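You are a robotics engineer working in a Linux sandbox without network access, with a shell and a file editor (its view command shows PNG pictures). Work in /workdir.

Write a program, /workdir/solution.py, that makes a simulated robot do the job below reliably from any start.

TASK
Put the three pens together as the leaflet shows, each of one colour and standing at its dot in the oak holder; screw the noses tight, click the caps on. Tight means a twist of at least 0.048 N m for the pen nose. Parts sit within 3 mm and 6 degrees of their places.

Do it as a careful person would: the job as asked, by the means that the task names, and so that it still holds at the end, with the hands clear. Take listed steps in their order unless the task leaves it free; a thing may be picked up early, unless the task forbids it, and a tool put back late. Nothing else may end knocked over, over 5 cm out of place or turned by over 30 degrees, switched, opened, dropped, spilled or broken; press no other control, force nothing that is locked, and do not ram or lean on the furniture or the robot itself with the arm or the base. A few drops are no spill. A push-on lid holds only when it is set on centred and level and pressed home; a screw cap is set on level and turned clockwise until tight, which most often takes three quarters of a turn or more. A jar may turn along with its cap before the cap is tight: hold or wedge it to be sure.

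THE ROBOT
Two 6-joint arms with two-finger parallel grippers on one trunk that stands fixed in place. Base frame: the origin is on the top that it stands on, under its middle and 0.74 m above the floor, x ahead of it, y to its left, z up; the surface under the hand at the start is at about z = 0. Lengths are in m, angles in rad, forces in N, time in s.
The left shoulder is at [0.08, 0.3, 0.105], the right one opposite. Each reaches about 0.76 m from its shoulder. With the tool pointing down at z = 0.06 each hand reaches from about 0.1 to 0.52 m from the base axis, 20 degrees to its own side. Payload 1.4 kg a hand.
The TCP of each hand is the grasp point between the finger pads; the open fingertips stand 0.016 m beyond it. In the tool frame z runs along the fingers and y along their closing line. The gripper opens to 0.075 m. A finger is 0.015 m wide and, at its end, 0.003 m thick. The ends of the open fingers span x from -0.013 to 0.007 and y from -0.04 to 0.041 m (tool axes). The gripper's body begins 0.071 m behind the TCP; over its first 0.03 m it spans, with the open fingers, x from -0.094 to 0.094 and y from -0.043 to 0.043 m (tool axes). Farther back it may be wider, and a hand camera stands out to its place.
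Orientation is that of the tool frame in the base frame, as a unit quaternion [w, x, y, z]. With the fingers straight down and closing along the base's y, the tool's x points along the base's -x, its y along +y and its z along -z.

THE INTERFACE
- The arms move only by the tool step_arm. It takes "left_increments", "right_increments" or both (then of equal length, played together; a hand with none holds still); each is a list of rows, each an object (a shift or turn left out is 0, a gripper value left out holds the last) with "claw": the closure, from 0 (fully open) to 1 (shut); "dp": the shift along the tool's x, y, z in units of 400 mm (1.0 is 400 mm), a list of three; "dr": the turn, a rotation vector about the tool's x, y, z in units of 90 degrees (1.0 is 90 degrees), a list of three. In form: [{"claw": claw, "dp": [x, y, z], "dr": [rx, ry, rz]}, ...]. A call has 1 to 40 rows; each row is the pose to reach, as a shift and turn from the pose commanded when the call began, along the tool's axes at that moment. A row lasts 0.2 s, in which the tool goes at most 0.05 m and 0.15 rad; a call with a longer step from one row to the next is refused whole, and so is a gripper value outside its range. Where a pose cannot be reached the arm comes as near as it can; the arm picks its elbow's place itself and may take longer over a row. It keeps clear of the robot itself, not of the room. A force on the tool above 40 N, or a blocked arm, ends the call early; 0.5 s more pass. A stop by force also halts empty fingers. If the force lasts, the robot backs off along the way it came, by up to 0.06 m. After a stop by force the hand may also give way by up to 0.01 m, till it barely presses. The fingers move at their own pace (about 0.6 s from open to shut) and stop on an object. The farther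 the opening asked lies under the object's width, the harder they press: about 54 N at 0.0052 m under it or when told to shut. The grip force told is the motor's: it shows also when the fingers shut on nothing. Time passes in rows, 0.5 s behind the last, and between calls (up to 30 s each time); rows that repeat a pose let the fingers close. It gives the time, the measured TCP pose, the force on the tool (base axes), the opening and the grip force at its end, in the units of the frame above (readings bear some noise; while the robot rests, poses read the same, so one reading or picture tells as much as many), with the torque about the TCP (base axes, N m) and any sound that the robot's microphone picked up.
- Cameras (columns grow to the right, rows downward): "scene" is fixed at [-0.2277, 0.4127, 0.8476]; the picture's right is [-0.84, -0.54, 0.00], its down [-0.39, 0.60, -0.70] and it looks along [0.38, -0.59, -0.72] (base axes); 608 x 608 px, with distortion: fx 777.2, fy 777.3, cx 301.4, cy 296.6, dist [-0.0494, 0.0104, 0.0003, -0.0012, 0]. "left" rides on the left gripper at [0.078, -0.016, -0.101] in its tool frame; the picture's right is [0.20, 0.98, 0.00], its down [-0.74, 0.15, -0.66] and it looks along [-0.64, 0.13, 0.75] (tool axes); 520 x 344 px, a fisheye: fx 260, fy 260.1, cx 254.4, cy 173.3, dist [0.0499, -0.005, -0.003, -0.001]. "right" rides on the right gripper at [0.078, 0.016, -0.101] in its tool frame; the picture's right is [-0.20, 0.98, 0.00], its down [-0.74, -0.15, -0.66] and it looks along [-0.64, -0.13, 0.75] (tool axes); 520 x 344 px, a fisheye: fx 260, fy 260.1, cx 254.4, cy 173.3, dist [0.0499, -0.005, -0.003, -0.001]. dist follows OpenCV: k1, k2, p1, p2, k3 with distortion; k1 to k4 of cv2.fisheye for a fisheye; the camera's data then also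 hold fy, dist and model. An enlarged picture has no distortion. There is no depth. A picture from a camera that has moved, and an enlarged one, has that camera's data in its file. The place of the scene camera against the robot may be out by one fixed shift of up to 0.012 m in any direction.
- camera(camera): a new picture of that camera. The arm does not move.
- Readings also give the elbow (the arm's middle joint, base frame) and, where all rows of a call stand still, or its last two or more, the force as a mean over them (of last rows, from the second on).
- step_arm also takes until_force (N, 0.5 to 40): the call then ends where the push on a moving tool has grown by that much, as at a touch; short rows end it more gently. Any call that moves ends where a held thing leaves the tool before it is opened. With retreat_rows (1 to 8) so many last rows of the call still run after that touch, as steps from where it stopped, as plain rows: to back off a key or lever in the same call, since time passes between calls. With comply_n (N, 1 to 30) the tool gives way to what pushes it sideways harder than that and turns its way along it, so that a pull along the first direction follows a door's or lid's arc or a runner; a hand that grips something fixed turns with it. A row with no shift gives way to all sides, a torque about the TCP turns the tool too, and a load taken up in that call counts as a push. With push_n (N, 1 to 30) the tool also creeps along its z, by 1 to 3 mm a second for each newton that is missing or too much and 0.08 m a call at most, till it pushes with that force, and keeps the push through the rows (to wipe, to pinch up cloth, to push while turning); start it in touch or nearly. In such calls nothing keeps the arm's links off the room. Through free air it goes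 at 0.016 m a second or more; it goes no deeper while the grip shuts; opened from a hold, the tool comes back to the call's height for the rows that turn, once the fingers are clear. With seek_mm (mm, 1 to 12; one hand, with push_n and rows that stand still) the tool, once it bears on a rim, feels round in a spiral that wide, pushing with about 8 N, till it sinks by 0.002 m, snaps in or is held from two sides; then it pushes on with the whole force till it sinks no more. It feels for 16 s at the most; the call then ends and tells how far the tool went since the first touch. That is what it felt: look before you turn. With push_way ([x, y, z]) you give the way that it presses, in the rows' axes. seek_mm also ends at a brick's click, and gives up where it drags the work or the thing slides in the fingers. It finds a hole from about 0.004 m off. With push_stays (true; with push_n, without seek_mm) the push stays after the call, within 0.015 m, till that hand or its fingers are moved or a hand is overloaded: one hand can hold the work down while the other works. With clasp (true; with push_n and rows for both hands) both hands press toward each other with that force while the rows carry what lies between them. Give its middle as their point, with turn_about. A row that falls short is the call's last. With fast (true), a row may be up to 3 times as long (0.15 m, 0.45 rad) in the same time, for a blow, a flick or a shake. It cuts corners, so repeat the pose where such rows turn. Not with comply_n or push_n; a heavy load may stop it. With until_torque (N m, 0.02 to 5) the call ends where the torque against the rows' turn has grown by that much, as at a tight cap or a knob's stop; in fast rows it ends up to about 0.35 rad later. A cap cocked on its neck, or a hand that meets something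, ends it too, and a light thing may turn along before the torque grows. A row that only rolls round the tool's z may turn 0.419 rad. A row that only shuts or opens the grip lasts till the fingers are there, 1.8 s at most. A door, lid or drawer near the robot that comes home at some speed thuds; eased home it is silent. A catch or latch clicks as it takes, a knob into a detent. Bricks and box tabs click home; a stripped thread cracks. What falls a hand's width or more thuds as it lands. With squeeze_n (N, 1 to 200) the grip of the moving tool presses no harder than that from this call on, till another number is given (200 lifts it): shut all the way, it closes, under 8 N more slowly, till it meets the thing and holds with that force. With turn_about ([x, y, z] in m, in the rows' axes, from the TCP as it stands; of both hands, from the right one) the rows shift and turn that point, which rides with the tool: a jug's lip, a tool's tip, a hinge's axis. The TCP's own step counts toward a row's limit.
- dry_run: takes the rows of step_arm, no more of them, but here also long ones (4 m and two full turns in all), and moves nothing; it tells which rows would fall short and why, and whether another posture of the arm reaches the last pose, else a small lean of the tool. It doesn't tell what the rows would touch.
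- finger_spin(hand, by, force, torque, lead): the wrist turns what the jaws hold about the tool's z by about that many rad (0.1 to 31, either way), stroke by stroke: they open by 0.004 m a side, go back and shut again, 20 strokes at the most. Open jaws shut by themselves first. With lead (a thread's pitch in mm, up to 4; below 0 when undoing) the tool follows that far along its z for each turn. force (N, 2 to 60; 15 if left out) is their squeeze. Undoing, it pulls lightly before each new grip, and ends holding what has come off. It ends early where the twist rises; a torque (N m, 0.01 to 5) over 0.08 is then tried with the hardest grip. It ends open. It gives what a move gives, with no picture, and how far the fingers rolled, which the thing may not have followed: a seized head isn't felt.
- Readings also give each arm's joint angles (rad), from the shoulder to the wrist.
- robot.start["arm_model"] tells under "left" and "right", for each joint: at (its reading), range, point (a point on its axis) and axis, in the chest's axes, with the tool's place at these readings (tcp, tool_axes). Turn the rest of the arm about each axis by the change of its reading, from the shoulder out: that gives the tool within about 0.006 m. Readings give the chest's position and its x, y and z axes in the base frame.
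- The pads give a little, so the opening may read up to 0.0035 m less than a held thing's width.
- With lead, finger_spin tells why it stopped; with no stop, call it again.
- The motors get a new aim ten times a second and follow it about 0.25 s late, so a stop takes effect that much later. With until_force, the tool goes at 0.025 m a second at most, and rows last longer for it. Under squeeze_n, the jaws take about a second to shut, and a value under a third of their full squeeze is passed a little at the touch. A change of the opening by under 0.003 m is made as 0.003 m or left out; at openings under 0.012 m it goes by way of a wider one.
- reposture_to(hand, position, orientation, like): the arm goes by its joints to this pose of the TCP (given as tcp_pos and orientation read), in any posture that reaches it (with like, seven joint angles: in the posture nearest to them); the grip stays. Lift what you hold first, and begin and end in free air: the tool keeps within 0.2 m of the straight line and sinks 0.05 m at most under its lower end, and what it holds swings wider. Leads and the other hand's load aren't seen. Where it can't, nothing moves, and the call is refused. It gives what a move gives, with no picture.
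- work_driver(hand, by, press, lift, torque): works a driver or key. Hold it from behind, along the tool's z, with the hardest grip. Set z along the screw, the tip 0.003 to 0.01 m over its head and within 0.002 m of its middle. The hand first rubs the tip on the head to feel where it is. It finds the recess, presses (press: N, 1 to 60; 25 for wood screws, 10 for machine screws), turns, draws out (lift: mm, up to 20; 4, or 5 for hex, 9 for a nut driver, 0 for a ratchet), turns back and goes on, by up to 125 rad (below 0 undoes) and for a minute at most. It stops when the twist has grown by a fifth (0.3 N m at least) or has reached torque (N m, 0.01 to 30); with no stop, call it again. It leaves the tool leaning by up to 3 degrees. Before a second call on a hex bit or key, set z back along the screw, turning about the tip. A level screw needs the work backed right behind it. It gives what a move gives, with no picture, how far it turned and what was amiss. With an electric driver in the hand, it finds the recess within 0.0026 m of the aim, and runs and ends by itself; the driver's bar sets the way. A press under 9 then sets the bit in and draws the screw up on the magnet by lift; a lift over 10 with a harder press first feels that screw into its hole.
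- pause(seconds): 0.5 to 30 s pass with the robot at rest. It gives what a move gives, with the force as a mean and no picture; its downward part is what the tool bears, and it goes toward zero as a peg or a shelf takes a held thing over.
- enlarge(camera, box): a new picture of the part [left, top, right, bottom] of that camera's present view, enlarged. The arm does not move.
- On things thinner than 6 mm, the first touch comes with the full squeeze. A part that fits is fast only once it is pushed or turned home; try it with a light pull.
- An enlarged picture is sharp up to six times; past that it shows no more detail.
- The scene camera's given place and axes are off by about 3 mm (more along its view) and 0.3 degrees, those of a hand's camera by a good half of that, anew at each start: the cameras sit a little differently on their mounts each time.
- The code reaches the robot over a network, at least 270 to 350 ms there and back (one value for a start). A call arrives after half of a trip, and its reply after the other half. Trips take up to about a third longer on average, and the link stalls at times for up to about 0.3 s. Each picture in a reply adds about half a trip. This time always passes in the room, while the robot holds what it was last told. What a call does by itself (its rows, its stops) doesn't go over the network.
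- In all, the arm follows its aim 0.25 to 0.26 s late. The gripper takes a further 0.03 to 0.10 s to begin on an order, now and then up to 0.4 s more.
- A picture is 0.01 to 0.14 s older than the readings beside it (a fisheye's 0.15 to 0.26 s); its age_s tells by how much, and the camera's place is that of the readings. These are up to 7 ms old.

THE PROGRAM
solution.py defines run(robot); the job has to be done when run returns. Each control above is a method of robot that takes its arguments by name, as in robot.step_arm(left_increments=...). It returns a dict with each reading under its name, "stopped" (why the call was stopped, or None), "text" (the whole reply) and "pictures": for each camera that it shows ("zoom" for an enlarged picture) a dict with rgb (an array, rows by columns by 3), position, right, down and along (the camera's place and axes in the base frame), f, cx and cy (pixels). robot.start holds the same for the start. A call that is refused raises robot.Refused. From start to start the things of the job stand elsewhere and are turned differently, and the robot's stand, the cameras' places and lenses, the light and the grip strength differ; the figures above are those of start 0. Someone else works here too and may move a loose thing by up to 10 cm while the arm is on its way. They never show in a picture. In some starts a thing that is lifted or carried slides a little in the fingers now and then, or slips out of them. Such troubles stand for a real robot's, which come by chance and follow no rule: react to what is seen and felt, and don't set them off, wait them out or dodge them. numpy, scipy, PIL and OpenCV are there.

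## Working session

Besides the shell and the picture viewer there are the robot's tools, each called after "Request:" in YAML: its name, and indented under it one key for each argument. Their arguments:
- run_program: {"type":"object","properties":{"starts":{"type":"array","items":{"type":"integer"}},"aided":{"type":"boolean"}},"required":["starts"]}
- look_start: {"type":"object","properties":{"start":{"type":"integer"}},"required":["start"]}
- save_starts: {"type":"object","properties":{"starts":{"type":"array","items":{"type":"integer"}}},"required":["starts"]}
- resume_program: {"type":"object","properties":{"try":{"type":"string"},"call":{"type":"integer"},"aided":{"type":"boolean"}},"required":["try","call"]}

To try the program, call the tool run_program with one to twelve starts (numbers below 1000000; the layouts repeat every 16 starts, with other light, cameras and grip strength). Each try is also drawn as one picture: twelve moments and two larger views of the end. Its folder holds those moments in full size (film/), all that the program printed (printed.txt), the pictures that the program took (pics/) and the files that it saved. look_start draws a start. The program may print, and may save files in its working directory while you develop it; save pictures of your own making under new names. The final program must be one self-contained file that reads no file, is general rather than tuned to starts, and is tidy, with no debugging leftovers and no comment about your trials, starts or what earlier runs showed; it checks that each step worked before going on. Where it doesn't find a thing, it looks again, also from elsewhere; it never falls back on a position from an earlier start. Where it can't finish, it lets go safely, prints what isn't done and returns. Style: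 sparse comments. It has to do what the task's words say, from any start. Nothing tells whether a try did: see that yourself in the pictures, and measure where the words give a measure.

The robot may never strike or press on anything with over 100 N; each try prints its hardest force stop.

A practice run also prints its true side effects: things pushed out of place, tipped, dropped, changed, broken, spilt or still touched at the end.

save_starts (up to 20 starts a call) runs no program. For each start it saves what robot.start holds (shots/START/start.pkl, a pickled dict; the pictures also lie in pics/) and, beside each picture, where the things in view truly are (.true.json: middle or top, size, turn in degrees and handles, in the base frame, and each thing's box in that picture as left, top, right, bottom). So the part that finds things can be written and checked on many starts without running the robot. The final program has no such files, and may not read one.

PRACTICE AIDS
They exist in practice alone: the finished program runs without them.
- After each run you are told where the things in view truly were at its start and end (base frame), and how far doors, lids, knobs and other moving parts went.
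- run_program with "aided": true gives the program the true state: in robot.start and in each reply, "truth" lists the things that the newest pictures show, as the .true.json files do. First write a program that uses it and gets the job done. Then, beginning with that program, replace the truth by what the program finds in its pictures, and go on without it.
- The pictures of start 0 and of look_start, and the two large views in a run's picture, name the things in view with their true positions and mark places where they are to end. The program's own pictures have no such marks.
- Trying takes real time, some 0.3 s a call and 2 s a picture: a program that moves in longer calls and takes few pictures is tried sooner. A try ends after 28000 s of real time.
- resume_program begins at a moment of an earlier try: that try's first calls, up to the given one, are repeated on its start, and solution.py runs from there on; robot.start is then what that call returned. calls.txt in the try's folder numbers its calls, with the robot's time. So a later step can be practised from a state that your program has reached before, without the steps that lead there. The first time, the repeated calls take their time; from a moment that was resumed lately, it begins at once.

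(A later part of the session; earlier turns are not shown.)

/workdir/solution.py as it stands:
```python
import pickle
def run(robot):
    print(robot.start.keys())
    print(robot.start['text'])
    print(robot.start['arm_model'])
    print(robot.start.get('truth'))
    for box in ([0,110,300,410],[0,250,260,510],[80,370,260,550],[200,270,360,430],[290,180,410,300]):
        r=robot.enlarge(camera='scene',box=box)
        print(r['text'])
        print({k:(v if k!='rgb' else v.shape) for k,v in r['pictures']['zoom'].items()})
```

View /workdir/pics/a.png

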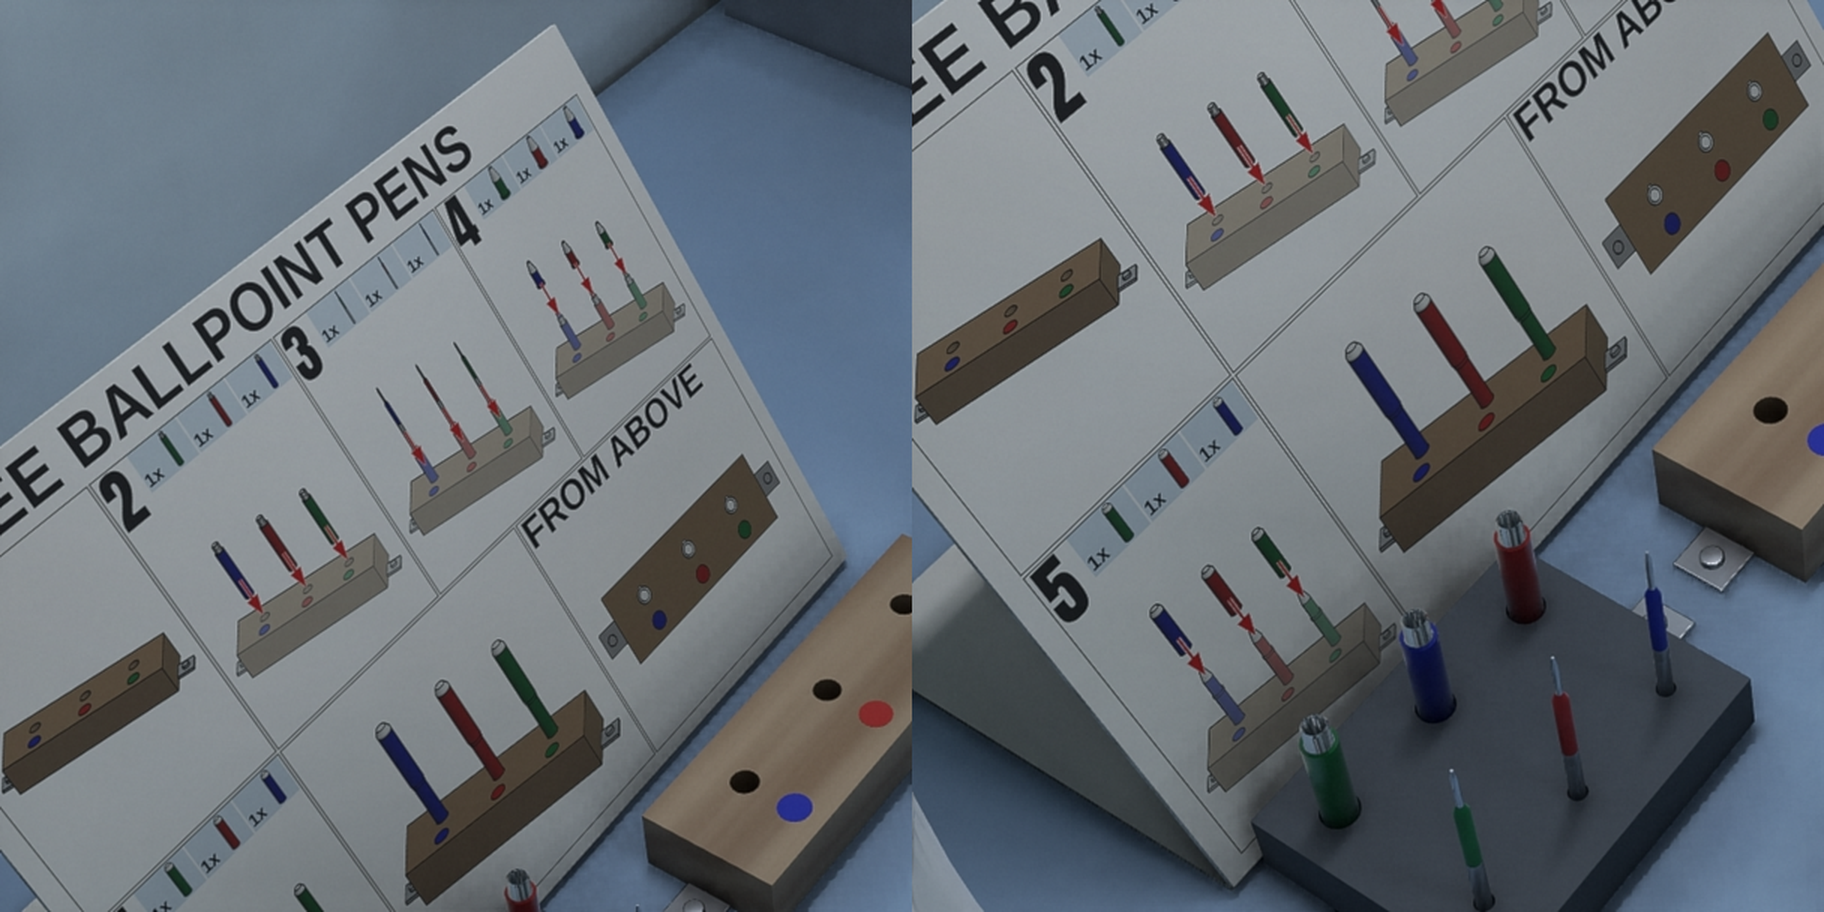

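View /workdir/pics/b.png

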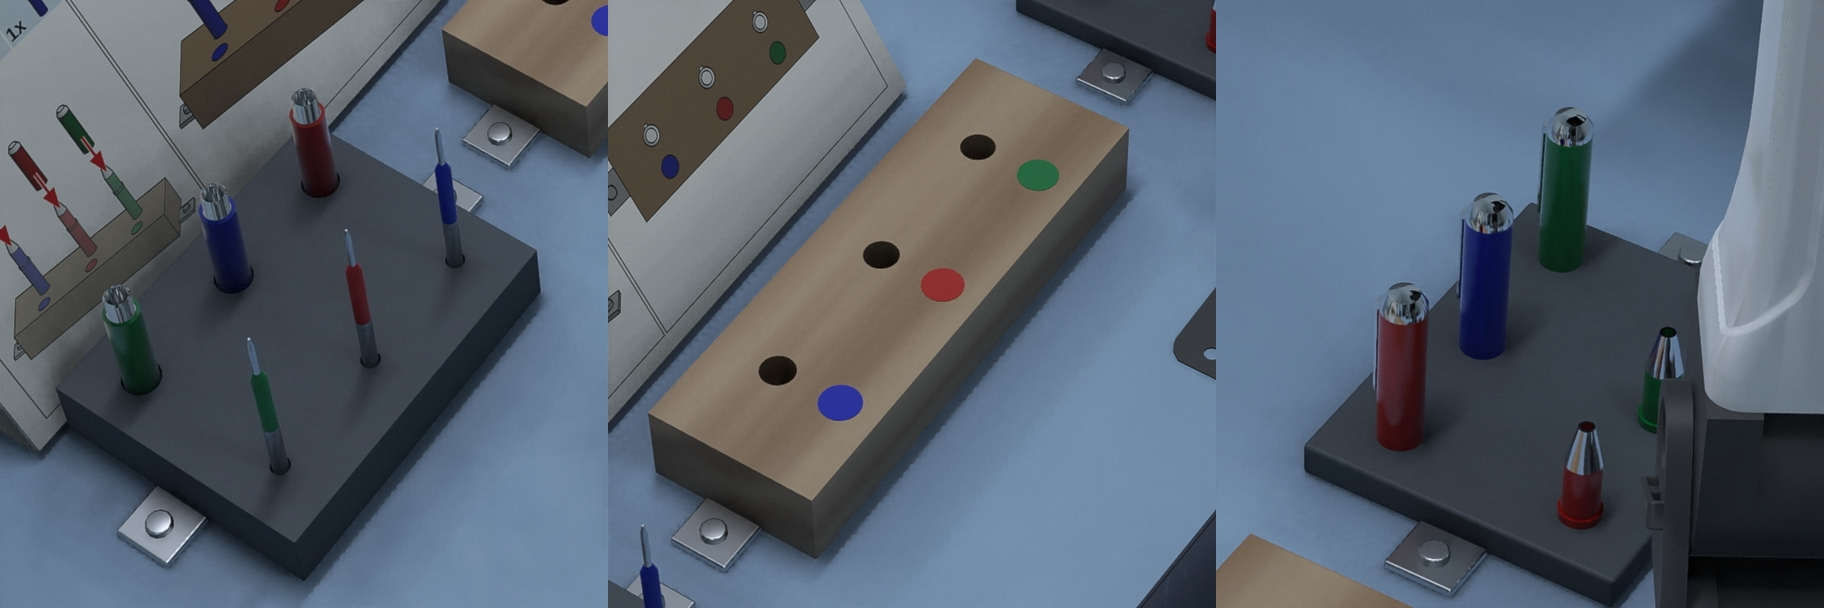

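View /workdir/pics/c.png

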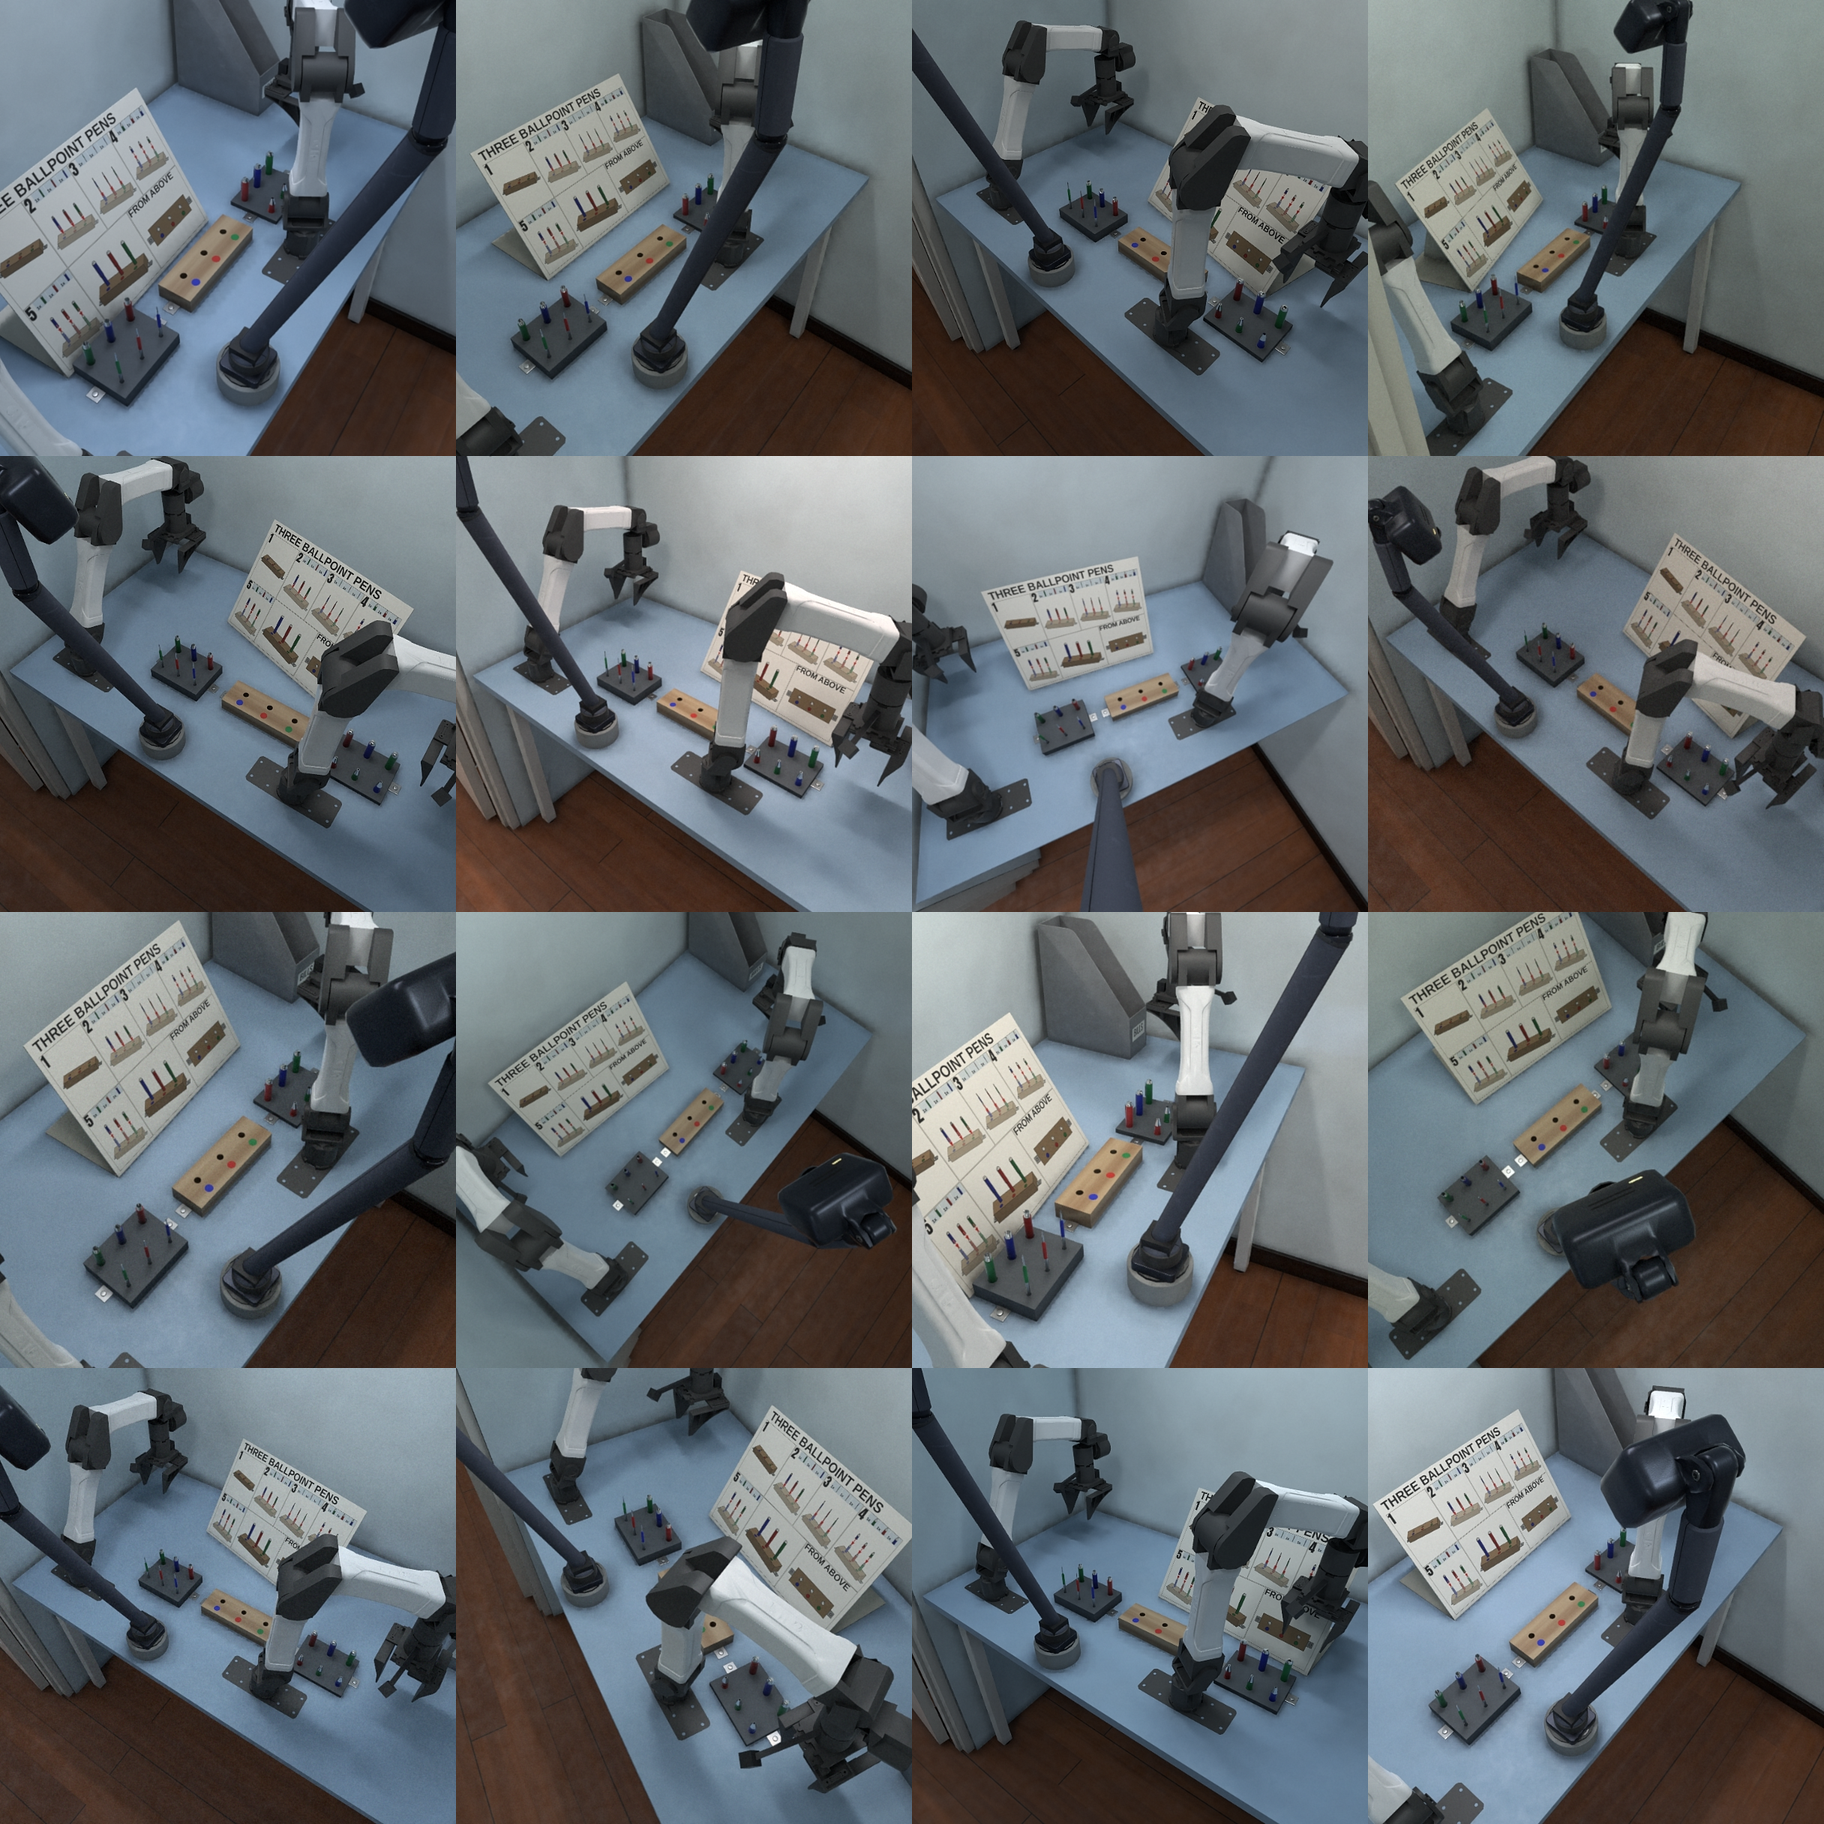

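```bash
cd /workdir; cat > tr.py <<'EOF'
import json,pickle,glob,numpy as np
for i in range(16):
    s=pickle.load(open(f'shots/{i}/start.pkl','rb'))
    th={}
    for c in ('scene','left','right'):
        for t in json.load(open(f'shots/{i}/pics/000_{c}.true.json'))['things']:
            th[(t['name'],tuple(t['centre']))]=t
    print(i,'L',s['left_tcp_pos'],'R',s['right_tcp_pos'],'cam',s['pictures']['scene']['position'],s['pictures']['scene']['f'],s['pictures']['scene']['rgb'].shape, s['pictures']['left']['f'],s['pictures']['left']['rgb'].shape, s['chest position'])
    for n in ('pen barrel','pen refill','pen nose','pen cap','leaflet'):
        print('   ',n,[(k[1],t['yaw']) for k,t in sorted(th.items()) if k[0]==n])
    print('   other',[(k,t['size']) for k,t in th.items() if not k[0].startswith('pen') and k[0]!='leaflet'])
EOF
python3 tr.py
```

```text
0 L [0.3976, 0.2935, 0.1099] R [0.1579, -0.5381, 0.1263] cam [-0.2277  0.4127  0.8476] 777.2 (608, 608, 3) 260.0 (344, 520, 3) [-0.0001, -0.0001, 0.1051]
    pen barrel [((0.217, 0.025, 0.043), -90.0), ((0.217, 0.075, 0.043), -90.0), ((0.217, 0.125, 0.043), -90.0)]
    pen refill [((0.153, 0.025, 0.057), -90.0), ((0.153, 0.075, 0.057), -90.0), ((0.153, 0.125, 0.057), -90.0)]
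    pen nose [((0.153, -0.445, 0.03), -90.0), ((0.153, -0.395, 0.03), -90.0), ((0.153, -0.345, 0.03), -90.0)]
    pen cap [((0.218, -0.445, 0.042), -90.0), ((0.218, -0.395, 0.042), -90.0), ((0.218, -0.345, 0.042), -90.0)]
    leaflet [((0.341, -0.048, 0.133), -89.0)]
   other [(('magazine file', (0.475, -0.68, 0.155)), [0.095, 0.25, 0.31])]
1 L [0.3985, 0.2936, 0.1174] R [0.1605, -0.5439, 0.1238] cam [-0.3472  0.3599  0.8091] 673.7 (608, 608, 3) 260.0 (344, 520, 3) [0.0002, -0.0, 0.1048]
    pen barrel [((0.217, 0.025, 0.043), -90.0), ((0.217, 0.075, 0.043), -90.0), ((0.217, 0.125, 0.043), -90.0)]
    pen refill [((0.153, 0.025, 0.057), -90.0), ((0.153, 0.075, 0.057), -90.0), ((0.153, 0.125, 0.057), -90.0)]
    pen nose [((0.153, -0.445, 0.03), -90.0), ((0.153, -0.395, 0.03), -90.0), ((0.153, -0.345, 0.03), -90.0)]
    pen cap [((0.218, -0.445, 0.042), -90.0), ((0.218, -0.395, 0.042), -90.0), ((0.218, -0.345, 0.042), -90.0)]
    leaflet [((0.419, -0.21, 0.133), -88.0)]
   other [(('magazine file', (0.475, -0.68, 0.155)), [0.095, 0.25, 0.31])]
2 L [0.3969, 0.2933, 0.1144] R [0.2364, -0.4606, 0.1244] cam [-0.3537 -0.6108  0.7102] 577.8 (608, 608, 3) 260.0 (344, 520, 3) [-0.0, -0.0001, 0.105]
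    pen barrel [((0.217, 0.025, 0.043), -90.0), ((0.217, 0.075, 0.043), -90.0), ((0.217, 0.125, 0.043), -90.0)]
    pen refill [((0.153, 0.025, 0.057), -90.0), ((0.153, 0.075, 0.057), -90.0), ((0.153, 0.125, 0.057), -90.0)]
    pen nose [((0.153, -0.445, 0.03), -90.0), ((0.153, -0.395, 0.03), -90.0), ((0.153, -0.345, 0.03), -90.0)]
    pen cap [((0.218, -0.445, 0.042), -90.0), ((0.218, -0.395, 0.042), -90.0), ((0.218, -0.345, 0.042), -90.0)]
    leaflet [((0.392, -0.194, 0.133), -101.0)]
   other [(('magazine file', (0.475, -0.68, 0.155)), [0.095, 0.25, 0.31])]
3 L [0.3978, 0.2935, 0.116] R [0.161, -0.5441, 0.1233] cam [-0.4883  0.7246  0.8974] 777.2 (608, 608, 3) 260.0 (344, 520, 3) [0.0002, 0.0001, 0.1051]
    pen barrel [((0.217, 0.025, 0.043), -90.0), ((0.217, 0.075, 0.043), -90.0), ((0.217, 0.125, 0.043), -90.0)]
    pen refill [((0.153, 0.025, 0.057), -90.0), ((0.153, 0.075, 0.057), -90.0), ((0.153, 0.125, 0.057), -90.0)]
    pen nose [((0.153, -0.445, 0.03), -90.0), ((0.153, -0.395, 0.03), -90.0), ((0.153, -0.345, 0.03), -90.0)]
    pen cap [((0.218, -0.445, 0.042), -90.0), ((0.218, -0.395, 0.042), -90.0), ((0.218, -0.345, 0.042), -90.0)]
    leaflet [((0.426, -0.152, 0.133), -77.0)]
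   other [(('magazine file', (0.475, -0.68, 0.155)), [0.095, 0.25, 0.31])]
4 L [0.3977, 0.2939, 0.1189] R [0.1557, -0.544, 0.1271] cam [-0.3727 -0.4329  0.8917] 611.3 (608, 608, 3) 260.0 (344, 520, 3) [-0.0001, -0.0002, 0.1051]
    pen barrel [((0.217, 0.025, 0.043), -90.0), ((0.217, 0.075, 0.043), -90.0), ((0.217, 0.125, 0.043), -90.0)]
    pen refill [((0.153, 0.025, 0.057), -90.0), ((0.153, 0.075, 0.057), -90.0), ((0.153, 0.125, 0.057), -90.0)]
    pen nose [((0.153, -0.445, 0.03), -90.0), ((0.153, -0.395, 0.03), -90.0), ((0.153, -0.345, 0.03), -90.0)]
    pen cap [((0.218, -0.445, 0.042), -90.0), ((0.218, -0.395, 0.042), -90.0), ((0.218, -0.345, 0.042), -90.0)]
    leaflet [((0.428, -0.13, 0.133), -107.0)]
   other [(('magazine file', (0.475, -0.68, 0.155)), [0.095, 0.25, 0.31])]
5 L [0.3983, 0.2931, 0.1196] R [0.1611, -0.5438, 0.1249] cam [-0.4426 -0.6152  0.7123] 562.4 (608, 608, 3) 260.0 (344, 520, 3) [-0.0, 0.0, 0.105]
    pen barrel [((0.217, 0.025, 0.043), -90.0), ((0.217, 0.075, 0.043), -90.0), ((0.217, 0.125, 0.043), -90.0)]
    pen refill [((0.153, 0.025, 0.057), -90.0), ((0.153, 0.075, 0.057), -90.0), ((0.153, 0.125, 0.057), -90.0)]
    pen nose [((0.153, -0.445, 0.03), -90.0), ((0.153, -0.395, 0.03), -90.0), ((0.153, -0.345, 0.03), -90.0)]
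    pen cap [((0.218, -0.445, 0.042), -90.0), ((0.218, -0.395, 0.042), -90.0), ((0.218, -0.345, 0.042), -90.0)]
    leaflet [((0.427, -0.257, 0.133), -97.0)]
   other [(('magazine file', (0.475, -0.68, 0.155)), [0.095, 0.25, 0.31])]
6 L [0.3985, 0.2934, 0.1178] R [0.1607, -0.5432, 0.125] cam [-0.0909 -0.0296  0.6207] 301.2 (608, 608, 3) 260.0 (344, 520, 3) [-0.0, -0.0001, 0.1051]
    pen barrel [((0.217, 0.025, 0.043), -90.0), ((0.217, 0.075, 0.043), -90.0), ((0.217, 0.125, 0.043), -90.0)]
    pen refill [((0.153, 0.025, 0.057), -90.0), ((0.153, 0.075, 0.057), -90.0), ((0.153, 0.125, 0.057), -90.0)]
    pen nose [((0.153, -0.445, 0.03), -90.0), ((0.153, -0.395, 0.03), -90.0), ((0.153, -0.345, 0.03), -90.0)]
    pen cap [((0.218, -0.445, 0.042), -90.0), ((0.218, -0.395, 0.042), -90.0), ((0.218, -0.345, 0.042), -90.0)]
    leaflet [((0.433, -0.062, 0.133), -93.0)]
   other [(('magazine file', (0.475, -0.68, 0.155)), [0.095, 0.25, 0.31])]
7 L [0.3981, 0.2936, 0.1193] R [0.1608, -0.5436, 0.1256] cam [-0.4368 -0.6612  1.1855] 777.2 (608, 608, 3) 260.0 (344, 520, 3) [0.0001, 0.0002, 0.1049]
    pen barrel [((0.217, 0.025, 0.043), -90.0), ((0.217, 0.075, 0.043), -90.0), ((0.217, 0.125, 0.043), -90.0)]
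    pen refill [((0.153, 0.025, 0.057), -90.0), ((0.153, 0.075, 0.057), -90.0), ((0.153, 0.125, 0.057), -90.0)]
    pen nose [((0.153, -0.445, 0.03), -90.0), ((0.153, -0.395, 0.03), -90.0), ((0.153, -0.345, 0.03), -90.0)]
    pen cap [((0.218, -0.445, 0.042), -90.0), ((0.218, -0.395, 0.042), -90.0), ((0.218, -0.345, 0.042), -90.0)]
    leaflet [((0.443, -0.219, 0.133), -101.0)]
   other [(('magazine file', (0.475, -0.68, 0.155)), [0.095, 0.25, 0.31])]
8 L [0.3974, 0.2931, 0.1152] R [0.1613, -0.5437, 0.1227] cam [-0.2043  0.3028  0.9352] 777.2 (608, 608, 3) 260.0 (344, 520, 3) [0.0001, -0.0001, 0.105]
    pen barrel [((0.217, 0.025, 0.043), -90.0), ((0.217, 0.075, 0.043), -90.0), ((0.217, 0.125, 0.043), -90.0)]
    pen refill [((0.153, 0.025, 0.057), -90.0), ((0.153, 0.075, 0.057), -90.0), ((0.153, 0.125, 0.057), -90.0)]
    pen nose [((0.153, -0.445, 0.03), -90.0), ((0.153, -0.395, 0.03), -90.0), ((0.153, -0.345, 0.03), -90.0)]
    pen cap [((0.218, -0.445, 0.042), -90.0), ((0.218, -0.395, 0.042), -90.0), ((0.218, -0.345, 0.042), -90.0)]
    leaflet [((0.439, -0.223, 0.133), -85.0)]
   other [(('magazine file', (0.475, -0.68, 0.155)), [0.095, 0.25, 0.31])]
9 L [0.3985, 0.2929, 0.1159] R [0.1603, -0.5439, 0.1221] cam [-0.0429  0.1317  1.0655] 506.2 (608, 608, 3) 260.0 (344, 520, 3) [0.0001, -0.0001, 0.1051]
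    pen barrel [((0.217, 0.025, 0.043), -90.0), ((0.217, 0.075, 0.043), -90.0), ((0.217, 0.125, 0.043), -90.0)]
    pen refill [((0.153, 0.025, 0.057), -90.0), ((0.153, 0.075, 0.057), -90.0), ((0.153, 0.125, 0.057), -90.0)]
    pen nose [((0.153, -0.445, 0.03), -90.0), ((0.153, -0.395, 0.03), -90.0), ((0.153, -0.345, 0.03), -90.0)]
    pen cap [((0.218, -0.445, 0.042), -90.0), ((0.218, -0.395, 0.042), -90.0), ((0.218, -0.345, 0.042), -90.0)]
    leaflet [((0.475, -0.056, 0.133), -97.0)]
   other [(('magazine file', (0.475, -0.68, 0.155)), [0.095, 0.25, 0.31])]
10 L [0.3972, 0.2946, 0.1131] R [0.1871, -0.6294, 0.1151] cam [-0.2313  0.5553  0.7096] 775.8 (608, 608, 3) 260.0 (344, 520, 3) [-0.0001, 0.0, 0.1052]
    pen barrel [((0.217, 0.025, 0.043), -90.0), ((0.217, 0.075, 0.043), -90.0), ((0.217, 0.125, 0.043), -90.0)]
    pen refill [((0.153, 0.025, 0.057), -90.0), ((0.153, 0.075, 0.057), -90.0), ((0.153, 0.125, 0.057), -90.0)]
    pen nose [((0.153, -0.445, 0.03), -90.0), ((0.153, -0.395, 0.03), -90.0), ((0.153, -0.345, 0.03), -90.0)]
    pen cap [((0.218, -0.445, 0.042), -90.0), ((0.218, -0.395, 0.042), -90.0), ((0.218, -0.345, 0.042), -90.0)]
    leaflet [((0.351, -0.049, 0.133), -86.0)]
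   other [(('magazine file', (0.475, -0.68, 0.155)), [0.095, 0.25, 0.31])]
11 L [0.3978, 0.2937, 0.1153] R [0.1611, -0.5431, 0.1231] cam [-0.1421  0.0318  1.0568] 636.9 (608, 608, 3) 260.0 (344, 520, 3) [-0.0, 0.0002, 0.1051]
    pen barrel [((0.217, 0.025, 0.043), -90.0), ((0.217, 0.075, 0.043), -90.0), ((0.217, 0.125, 0.043), -90.0)]
    pen refill [((0.153, 0.025, 0.057), -90.0), ((0.153, 0.075, 0.057), -90.0), ((0.153, 0.125, 0.057), -90.0)]
    pen nose [((0.153, -0.445, 0.03), -90.0), ((0.153, -0.395, 0.03), -90.0), ((0.153, -0.345, 0.03), -90.0)]
    pen cap [((0.218, -0.445, 0.042), -90.0), ((0.218, -0.395, 0.042), -90.0), ((0.218, -0.345, 0.042), -90.0)]
    leaflet [((0.441, -0.272, 0.133), -94.0)]
   other [(('magazine file', (0.475, -0.68, 0.155)), [0.095, 0.25, 0.31])]
12 L [0.398, 0.2942, 0.117] R [0.1573, -0.544, 0.1246] cam [-0.3568 -0.4618  0.8965] 551.3 (608, 608, 3) 260.0 (344, 520, 3) [-0.0001, -0.0, 0.1051]
    pen barrel [((0.217, 0.025, 0.043), -90.0), ((0.217, 0.075, 0.043), -90.0), ((0.217, 0.125, 0.043), -90.0)]
    pen refill [((0.153, 0.025, 0.057), -90.0), ((0.153, 0.075, 0.057), -90.0), ((0.153, 0.125, 0.057), -90.0)]
    pen nose [((0.153, -0.445, 0.03), -90.0), ((0.153, -0.395, 0.03), -90.0), ((0.153, -0.345, 0.03), -90.0)]
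    pen cap [((0.218, -0.445, 0.042), -90.0), ((0.218, -0.395, 0.042), -90.0), ((0.218, -0.345, 0.042), -90.0)]
    leaflet [((0.453, -0.112, 0.133), -104.0)]
   other [(('magazine file', (0.475, -0.68, 0.155)), [0.095, 0.25, 0.31])]
13 L [0.3981, 0.2935, 0.115] R [0.1604, -0.5445, 0.1221] cam [-0.1089 -0.6594  0.9129] 665.6 (608, 608, 3) 260.0 (344, 520, 3) [0.0001, -0.0, 0.1052]
    pen barrel [((0.217, 0.025, 0.043), -90.0), ((0.217, 0.075, 0.043), -90.0), ((0.217, 0.125, 0.043), -90.0)]
    pen refill [((0.153, 0.025, 0.057), -90.0), ((0.153, 0.075, 0.057), -90.0), ((0.153, 0.125, 0.057), -90.0)]
    pen nose [((0.153, -0.445, 0.03), -90.0), ((0.153, -0.395, 0.03), -90.0), ((0.153, -0.345, 0.03), -90.0)]
    pen cap [((0.218, -0.445, 0.042), -90.0), ((0.218, -0.395, 0.042), -90.0), ((0.218, -0.345, 0.042), -90.0)]
    leaflet [((0.458, -0.135, 0.133), -86.0)]
   other [(('magazine file', (0.475, -0.68, 0.155)), [0.095, 0.25, 0.31])]
14 L [0.3976, 0.2934, 0.1149] R [0.2373, -0.4606, 0.1242] cam [-0.4291 -0.5475  0.6832] 556.6 (608, 608, 3) 260.0 (344, 520, 3) [-0.0001, 0.0001, 0.1051]
    pen barrel [((0.217, 0.025, 0.043), -90.0), ((0.217, 0.075, 0.043), -90.0), ((0.217, 0.125, 0.043), -90.0)]
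    pen refill [((0.153, 0.025, 0.057), -90.0), ((0.153, 0.075, 0.057), -90.0), ((0.153, 0.125, 0.057), -90.0)]
    pen nose [((0.153, -0.445, 0.03), -90.0), ((0.153, -0.395, 0.03), -90.0), ((0.153, -0.345, 0.03), -90.0)]
    pen cap [((0.218, -0.445, 0.042), -90.0), ((0.218, -0.395, 0.042), -90.0), ((0.218, -0.345, 0.042), -90.0)]
    leaflet [((0.381, -0.282, 0.133), -96.0)]
   other [(('magazine file', (0.475, -0.68, 0.155)), [0.095, 0.25, 0.31])]
15 L [0.3979, 0.2934, 0.1081] R [0.1604, -0.5438, 0.1228] cam [-0.2818  0.2709  0.914 ] 662.0 (608, 608, 3) 260.0 (344, 520, 3) [-0.0001, 0.0002, 0.105]
    pen barrel [((0.217, 0.025, 0.043), -90.0), ((0.217, 0.075, 0.043), -90.0), ((0.217, 0.125, 0.043), -90.0)]
    pen refill [((0.153, 0.025, 0.057), -90.0), ((0.153, 0.075, 0.057), -90.0), ((0.153, 0.125, 0.057), -90.0)]
    pen nose [((0.153, -0.445, 0.03), -90.0), ((0.153, -0.395, 0.03), -90.0), ((0.153, -0.345, 0.03), -90.0)]
    pen cap [((0.218, -0.445, 0.042), -90.0), ((0.218, -0.395, 0.042), -90.0), ((0.218, -0.345, 0.042), -90.0)]
    leaflet [((0.476, -0.234, 0.133), -87.0)]
   other [(('magazine file', (0.475, -0.68, 0.155)), [0.095, 0.25, 0.31])]
```

```bash
mkdir -p /workdir/dev && cd /workdir && cat > dev/base.py <<'EOF'
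import pickle, time, os
import numpy as np
from scipy.spatial.transform import Rotation as Rot
np.set_printoptions(precision=4, suppress=True, linewidth=160)
LOG=[]
def quat(q): return Rot.from_quat([q[1],q[2],q[3],q[0]]).as_matrix()
DOWN=np.diag([-1.,1,-1])
def Rz(a): return Rot.from_rotvec([0,0,a]).as_matrix()
def Ry(a): return Rot.from_rotvec([0,a,0]).as_matrix()
def Rx(a): return Rot.from_rotvec([a,0,0]).as_matrix()
def rv(R): return Rot.from_matrix(R).as_rotvec()
def ex(v): return Rot.from_rotvec(v).as_matrix()
class X:
    def __init__(s,robot):
        s.r=robot; s.last=robot.start; LOG.append(('start',{},robot.start))
    def call(s,name,**k):
        t=time.time()
        r=getattr(s.r,name)(**k)
        r['real']=time.time()-t
        LOG.append((name,k,r))
        if 'left_tcp_pos' in r: s.last=r
        return r
    def pose(s,h): return np.array(s.last[h+'_tcp_pos']),quat(s.last[h+'_orientation'])
    def rows(s,h,p,R,claw=None,step=0.03,astep=0.12,hold=1):
        p0,R0=s.pose(h)
        d=R0.T@(np.array(p)-p0); w=rv(R0.T@R) if R is not None else np.zeros(3)
        n=int(max(1,np.ceil(np.linalg.norm(d)/step),np.ceil(np.linalg.norm(w)/astep)))
        rows=[{'dp':list(d*i/n/0.4),'dr':list(w*i/n/(np.pi/2))} for i in list(range(1,n+1))+[n]*hold]
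        if claw is not None:
            for r in rows:r['claw']=claw
        return rows
    def go(s,h,p,R=None,claw=None,step=0.03,hold=1,**k):
        r=s.call('step_arm',**{h+'_increments':s.rows(h,p,R,claw,step,hold=hold)},**k)
        p1,R1=s.pose(h)
        print('go',h,np.array(p),'err',(p1-p)*1000,'rot',np.degrees(rv(R1@R.T)) if R is not None else '',r['stopped'],'F',r[h+'_wrist_force'],'t',r['clock'],round(r['real'],1),list(r.get('pictures',{})))
        return r
    def save(s):
        pickle.dump(LOG,open('log.pkl','wb'))
EOF
cat > dev/e1.py <<'EOF'
def run(robot):
    x=X(robot)
    print(os.getcwd(),os.listdir('.'),os.path.exists('/workdir/dev'))
    h='right'
    p,R=x.pose(h)
    r=x.go(h,p+[0.02,0,0.09],DOWN)
    print(r['text'])
    x.go(h,[0.22,-0.40,0.2],DOWN)
    x.go(h,[0.22,-0.30,0.2],Rz(0.4)@DOWN)
    for i in range(3): x.go(h,[0.2,-0.16,0.12],Rz(0.5)@DOWN)
    r=x.call('camera',camera='right'); print(r['text'],r['real'],r.keys())
    r=x.call('enlarge',camera='right',box=[130,0,390,172]); print(r['text'],r['real'],r['pictures']['zoom']['rgb'].shape)
    r=x.call('enlarge',camera='right',box=[180,40,330,190]); print(r['text'],r['real'],r['pictures']['zoom']['rgb'].shape)
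    r=x.call('pause',seconds=0.5); print(r['text'],r['real'])
    r=x.call('dry_run',right_increments=x.rows(h,[0.153,-0.345,0.03],DOWN)); print(r['text'],r['real'],r.keys())
    for d in (1,1,1,1,1,1,-1,-1,-1,-1,-1,-1):
        p0,_=x.pose(h)
        r=x.call('step_arm',right_increments=[{'dp':[0,d*0.001/0.4,0]}]*2)
        p1,R1=x.pose(h); print(d,R1.T@(p1-p0)*1000,r['right_wrist_force'],r['right_joint angles'],round(r['real'],1))
    x.save()
EOF
cat dev/base.py dev/e1.py > solution.py
```

```text
(no output)
```

Request:
run_program:
  starts: [1]

```text
start 1: the program ran to its end; ended at 29 s after 23 calls; force stops 0; side effects: none; picture: runs/003_start1/film.png
truly, at the start (base frame, m): pen barrel middle [0.217, 0.075, 0.043], turned -90.0 degrees; pen refill middle [0.153, 0.025, 0.057], turned -90.0 degrees; pen barrel middle [0.217, 0.025, 0.043], turned -90.0 degrees; pen refill middle [0.153, 0.075, 0.057], turned -90.0 degrees; pen barrel middle [0.217, 0.125, 0.043], turned -90.0 degrees; pen refill middle [0.153, 0.125, 0.057], turned -90.0 degrees; pen nose middle [0.153, -0.445, 0.03], turned -90.0 degrees; pen cap middle [0.218, -0.395, 0.042], turned -90.0 degrees; pen nose middle [0.153, -0.345, 0.03], turned -90.0 degrees; pen cap middle [0.218, -0.345, 0.042], turned -90.0 degrees; pen nose middle [0.153, -0.395, 0.03], turned -90.0 degrees; pen cap middle [0.218, -0.445, 0.042], turned -90.0 degrees; magazine file middle [0.475, -0.68, 0.155], turned -92.0 degrees; leaflet middle [0.419, -0.21, 0.133], turned -88.0 degrees
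truly, at the end (base frame, m): pen barrel middle [0.217, 0.075, 0.043], turned -90.0 degrees; pen refill middle [0.153, 0.025, 0.057], turned -90.0 degrees; pen barrel middle [0.217, 0.025, 0.043], turned -90.0 degrees; pen refill middle [0.153, 0.075, 0.057], turned -90.0 degrees; pen barrel middle [0.217, 0.125, 0.043], turned -90.0 degrees; pen refill middle [0.153, 0.125, 0.057], turned -90.0 degrees; pen nose middle [0.153, -0.445, 0.03], turned -90.0 degrees; pen cap middle [0.218, -0.395, 0.042], turned -90.0 degrees; pen nose middle [0.153, -0.345, 0.03], turned -90.0 degrees; pen cap middle [0.218, -0.345, 0.042], turned -90.0 degrees; pen nose middle [0.153, -0.395, 0.03], turned -90.0 degrees; pen cap middle [0.218, -0.445, 0.042], turned -90.0 degrees; leaflet middle [0.419, -0.21, 0.133], turned -88.0 degrees
1148796081543 (520, 520, 3)
3.12 times; it has an f, cx and cy of its own 0.4592013359069824 (520, 520, 3)
clock: 12.9
left_tcp_pos: [0.3986, 0.2932, 0.1173]
left_orientation: [-0.004, -0.003, 1.0, -0.008]
left_wrist_force: [-0.4, -0.6, -0.5]
left_mean force: [-0.23, -0.04, -0.05]
left_ft_torque: [0.03, -0.04, -0.01]
left_finger_gap: 0.075
left_finger_force: 0.0
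left_joint angles: [0.01, 0.44, 0.0, 1.316, 1.393, 1.555, 0.017]
left_elbow: [0.1932, 0.299, 0.3437]
right_tcp_pos: [0.2021, -0.1583, 0.1217]
right_orientation: [0.004, -0.247, 0.969, 0.003]
right_wrist_force: [-0.5, -3.3, -1.2]
right_mean force: [-1.11, -2.72, -1.36]
right_ft_torque: [0.0, 0.06, 0.05]
right_finger_gap: 0.075
right_finger_force: 0.0
right_joint angles: [0.733, -0.119, 0.0, 1.948, 1.302, 1.569, 0.234]
right_elbow: [0.0521, -0.3079, 0.3668]
chest position: [0.0002, -0.0, 0.1048]
chest axes: [[1.0, 0.0, 0.0], [0.0, 1.0, 0.0], [0.0, 0.0, 1.0]] 0.23488879203796387
right hand would fall short: row 5, 6, 7, 8, 9 (row 5: the arm would meet the robot's body; short by 0.013 m and 0.035 rad; no clear posture reaches the last pose from here; it does with the tool turned by [0.367, 0.367, 0.0] rad about the base axes) 0.3156108856201172 dict_keys(['stopped', 'text', 'right hand would fall short', 'pictures', 'real'])
1 [ 0.0419  1.389  -0.095 ] [-1.6, -2.5, -0.9] [0.737, -0.119, 0.0, 1.948, 1.302, 1.569, 0.239] 0.2
1 [ 0.1046  0.8541 -0.0977] [-1.3, -1.8, -2.1] [0.742, -0.119, 0.0, 1.948, 1.3, 1.569, 0.244] 0.3
1 [-0.6674  1.4516  0.7124] [-0.5, -3.6, -1.4] [0.747, -0.115, 0.0, 1.948, 1.297, 1.569, 0.248] 0.2
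1 [-0.0887  1.2055 -0.095 ] [-1.6, -3.0, -1.3] [0.75, -0.115, 0.0, 1.948, 1.297, 1.569, 0.253] 0.2
1 [-0.3083  1.1962  0.2099] [-1.0, -3.1, -0.8] [0.756, -0.115, 0.0, 1.946, 1.295, 1.569, 0.257] 0.4
1 [ 0.4138  0.9102 -0.1013] [-0.9, -2.4, -1.8] [0.761, -0.115, 0.0, 1.946, 1.295, 1.569, 0.262] 0.2
-1 [-0.0479  0.0878  0.0011] [-1.0, -3.2, -1.8] [0.761, -0.115, 0.0, 1.946, 1.295, 1.569, 0.262] 0.2
-1 [-0.2125 -0.2326  0.3013] [-1.9, -2.8, -1.1] [0.759, -0.112, 0.0, 1.946, 1.295, 1.569, 0.262] 0.2
-1 [-0.1702 -0.3183 -0.0987] [-1.8, -1.2, -1.1] [0.756, -0.112, 0.0, 1.946, 1.295, 1.569, 0.262] 0.4
-1 [-0.1302 -0.1824 -0.0988] [-1.7, -1.4, -2.0] [0.756, -0.112, 0.0, 1.944, 1.295, 1.571, 0.26] 0.2
-1 [-0.1285 -0.183   0.0012] [-2.7, -1.4, -2.3] [0.754, -0.112, 0.0, 1.944, 1.295, 1.571, 0.26] 0.2
-1 [-0.6409 -1.135   0.1051] [-3.6, -2.3, -1.5] [0.749, -0.112, 0.0, 1.944, 1.295, 1.571, 0.26] 0.2
```

```bash
cd /workdir; d=$(ls -d runs/* | tail -1); ls $d $d/pics; cat $d/printed.txt
```

```text
runs/003_start1:
calls.txt
film
film.png
log.pkl
pics
printed.txt
solution.py

runs/003_start1/pics:
000_left.json
000_left.png
000_right.json
000_right.png
000_scene.json
000_scene.png
008_right.json
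008_right.png
009_zoom.json
009_zoom.png
010_zoom.json
010_zoom.png
/workdir/runs/003_start1 ['.link', 'solution.py', 'printed.txt', 'pics'] True
go right [ 0.1805 -0.5439  0.2138] err [-10.6  -2.5 -35. ] rot [-1.375  -0.3438 -0.1146] None F [-3.4, 4.1, -3.1] t 1.4 0.3 []
clock: 1.4
left_tcp_pos: [0.3986, 0.2932, 0.1173]
left_orientation: [-0.004, -0.003, 1.0, -0.008]
left_wrist_force: [-0.7, -0.5, 0.0]
left_ft_torque: [-0.02, -0.01, 0.03]
left_finger_gap: 0.075
left_finger_force: 0.2
left_joint angles: [0.01, 0.44, 0.0, 1.316, 1.393, 1.555, 0.017]
left_elbow: [0.1932, 0.299, 0.3437]
right_tcp_pos: [0.1699, -0.5464, 0.1788]
right_orientation: [0.003, 0.001, 1.0, -0.012]
right_wrist_force: [-3.4, 4.1, -3.1]
right_ft_torque: [-0.07, -0.04, 0.08]
right_finger_gap: 0.075
right_finger_force: 0.1
right_joint angles: [-1.009, 0.068, 0.0, 1.539, 1.51, 1.578, -1.007]
right_elbow: [0.08, -0.332, 0.3681]
right hand out of reach, approached as far as the arm can: row 3 (row 3: joint 4 at its end (1 is at the shoulder); short by 0.011 m and 0.0 rad)
right joints allow a turn about the tool's z of: [0.698, -1.047]
chest position: [0.0002, -0.0, 0.1048]
chest axes: [[1.0, 0.0, 0.0], [0.0, 1.0, 0.0], [0.0, 0.0, 1.0]]
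go right [ 0.22 -0.4   0.2 ] err [ -37.6 -125.9  -19.4] rot [-0.8021 -0.1146  0.3438] None F [2.7, -3.6, 2.4] t 2.6 0.2 []
go right [ 0.22 -0.3   0.2 ] err [ -32.1 -194.   -17.6] rot [ -1.0141  -0.793  -20.0533] None F [1.8, -2.4, 3.0] t 3.9 0.2 []
go right [ 0.2  -0.16  0.12] err [-7.4 -4.4  1.6] rot [-0.0638  1.6401  0.2032] None F [-2.0, -3.9, -1.8] t 7.3 0.6 []
go right [ 0.2  -0.16  0.12] err [0.4 0.1 1.9] rot [ 0.      0.     -0.0473] None F [-1.9, -4.1, -3.3] t 8.6 0.4 []
go right [ 0.2  -0.16  0.12] err [2.  1.4 1.6] rot [ 0.4466 -0.3592 -0.1584] None F [-0.9, -3.5, -1.5] t 9.9 0.2 []
taken 0.5145893096923828 dict_keys(['stopped', 'text', 'taken', 'pictures', 'real'])
1.59 times; it has an f, cx and cy of its own 0.46651148796081543 (520, 520, 3)
3.12 times; it has an f, cx and cy of its own 0.4592013359069824 (520, 520, 3)
clock: 12.9
left_tcp_pos: [0.3986, 0.2932, 0.1173]
left_orientation: [-0.004, -0.003, 1.0, -0.008]
left_wrist_force: [-0.4, -0.6, -0.5]
left_mean force: [-0.23, -0.04, -0.05]
left_ft_torque: [0.03, -0.04, -0.01]
left_finger_gap: 0.075
left_finger_force: 0.0
left_joint angles: [0.01, 0.44, 0.0, 1.316, 1.393, 1.555, 0.017]
left_elbow: [0.1932, 0.299, 0.3437]
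right_tcp_pos: [0.2021, -0.1583, 0.1217]
right_orientation: [0.004, -0.247, 0.969, 0.003]
right_wrist_force: [-0.5, -3.3, -1.2]
right_mean force: [-1.11, -2.72, -1.36]
right_ft_torque: [0.0, 0.06, 0.05]
right_finger_gap: 0.075
right_finger_force: 0.0
right_joint angles: [0.733, -0.119, 0.0, 1.948, 1.302, 1.569, 0.234]
right_elbow: [0.0521, -0.3079, 0.3668]
chest position: [0.0002, -0.0, 0.1048]
chest axes: [[1.0, 0.0, 0.0], [0.0, 1.0, 0.0], [0.0, 0.0, 1.0]] 0.23488879203796387
right hand would fall short: row 5, 6, 7, 8, 9 (row 5: the arm would meet the robot's body; short by 0.013 m and 0.035 rad; no clear posture reaches the last pose from here; it does with the tool turned by [0.367, 0.367, 0.0] rad about the base axes) 0.3156108856201172 dict_keys(['stopped', 'text', 'right hand would fall short', 'pictures', 'real'])
1 [ 0.0419  1.389  -0.095 ] [-1.6, -2.5, -0.9] [0.737, -0.119, 0.0, 1.948, 1.302, 1.569, 0.239] 0.2
1 [ 0.1046  0.8541 -0.0977] [-1.3, -1.8, -2.1] [0.742, -0.119, 0.0, 1.948, 1.3, 1.569, 0.244] 0.3
1 [-0.6674  1.4516  0.7124] [-0.5, -3.6, -1.4] [0.747, -0.115, 0.0, 1.948, 1.297, 1.569, 0.248] 0.2
1 [-0.0887  1.2055 -0.095 ] [-1.6, -3.0, -1.3] [0.75, -0.115, 0.0, 1.948, 1.297, 1.569, 0.253] 0.2
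1 [-0.3083  1.1962  0.2099] [-1.0, -3.1, -0.8] [0.756, -0.115, 0.0, 1.946, 1.295, 1.569, 0.257] 0.4
1 [ 0.4138  0.9102 -0.1013] [-0.9, -2.4, -1.8] [0.761, -0.115, 0.0, 1.946, 1.295, 1.569, 0.262] 0.2
-1 [-0.0479  0.0878  0.0011] [-1.0, -3.2, -1.8] [0.761, -0.115, 0.0, 1.946, 1.295, 1.569, 0.262] 0.2
-1 [-0.2125 -0.2326  0.3013] [-1.9, -2.8, -1.1] [0.759, -0.112, 0.0, 1.946, 1.295, 1.569, 0.262] 0.2
-1 [-0.1702 -0.3183 -0.0987] [-1.8, -1.2, -1.1] [0.756, -0.112, 0.0, 1.946, 1.295, 1.569, 0.262] 0.4
-1 [-0.1302 -0.1824 -0.0988] [-1.7, -1.4, -2.0] [0.756, -0.112, 0.0, 1.944, 1.295, 1.571, 0.26] 0.2
-1 [-0.1285 -0.183   0.0012] [-2.7, -1.4, -2.3] [0.754, -0.112, 0.0, 1.944, 1.295, 1.571, 0.26] 0.2
-1 [-0.6409 -1.135   0.1051] [-3.6, -2.3, -1.5] [0.749, -0.112, 0.0, 1.944, 1.295, 1.571, 0.26] 0.2
```

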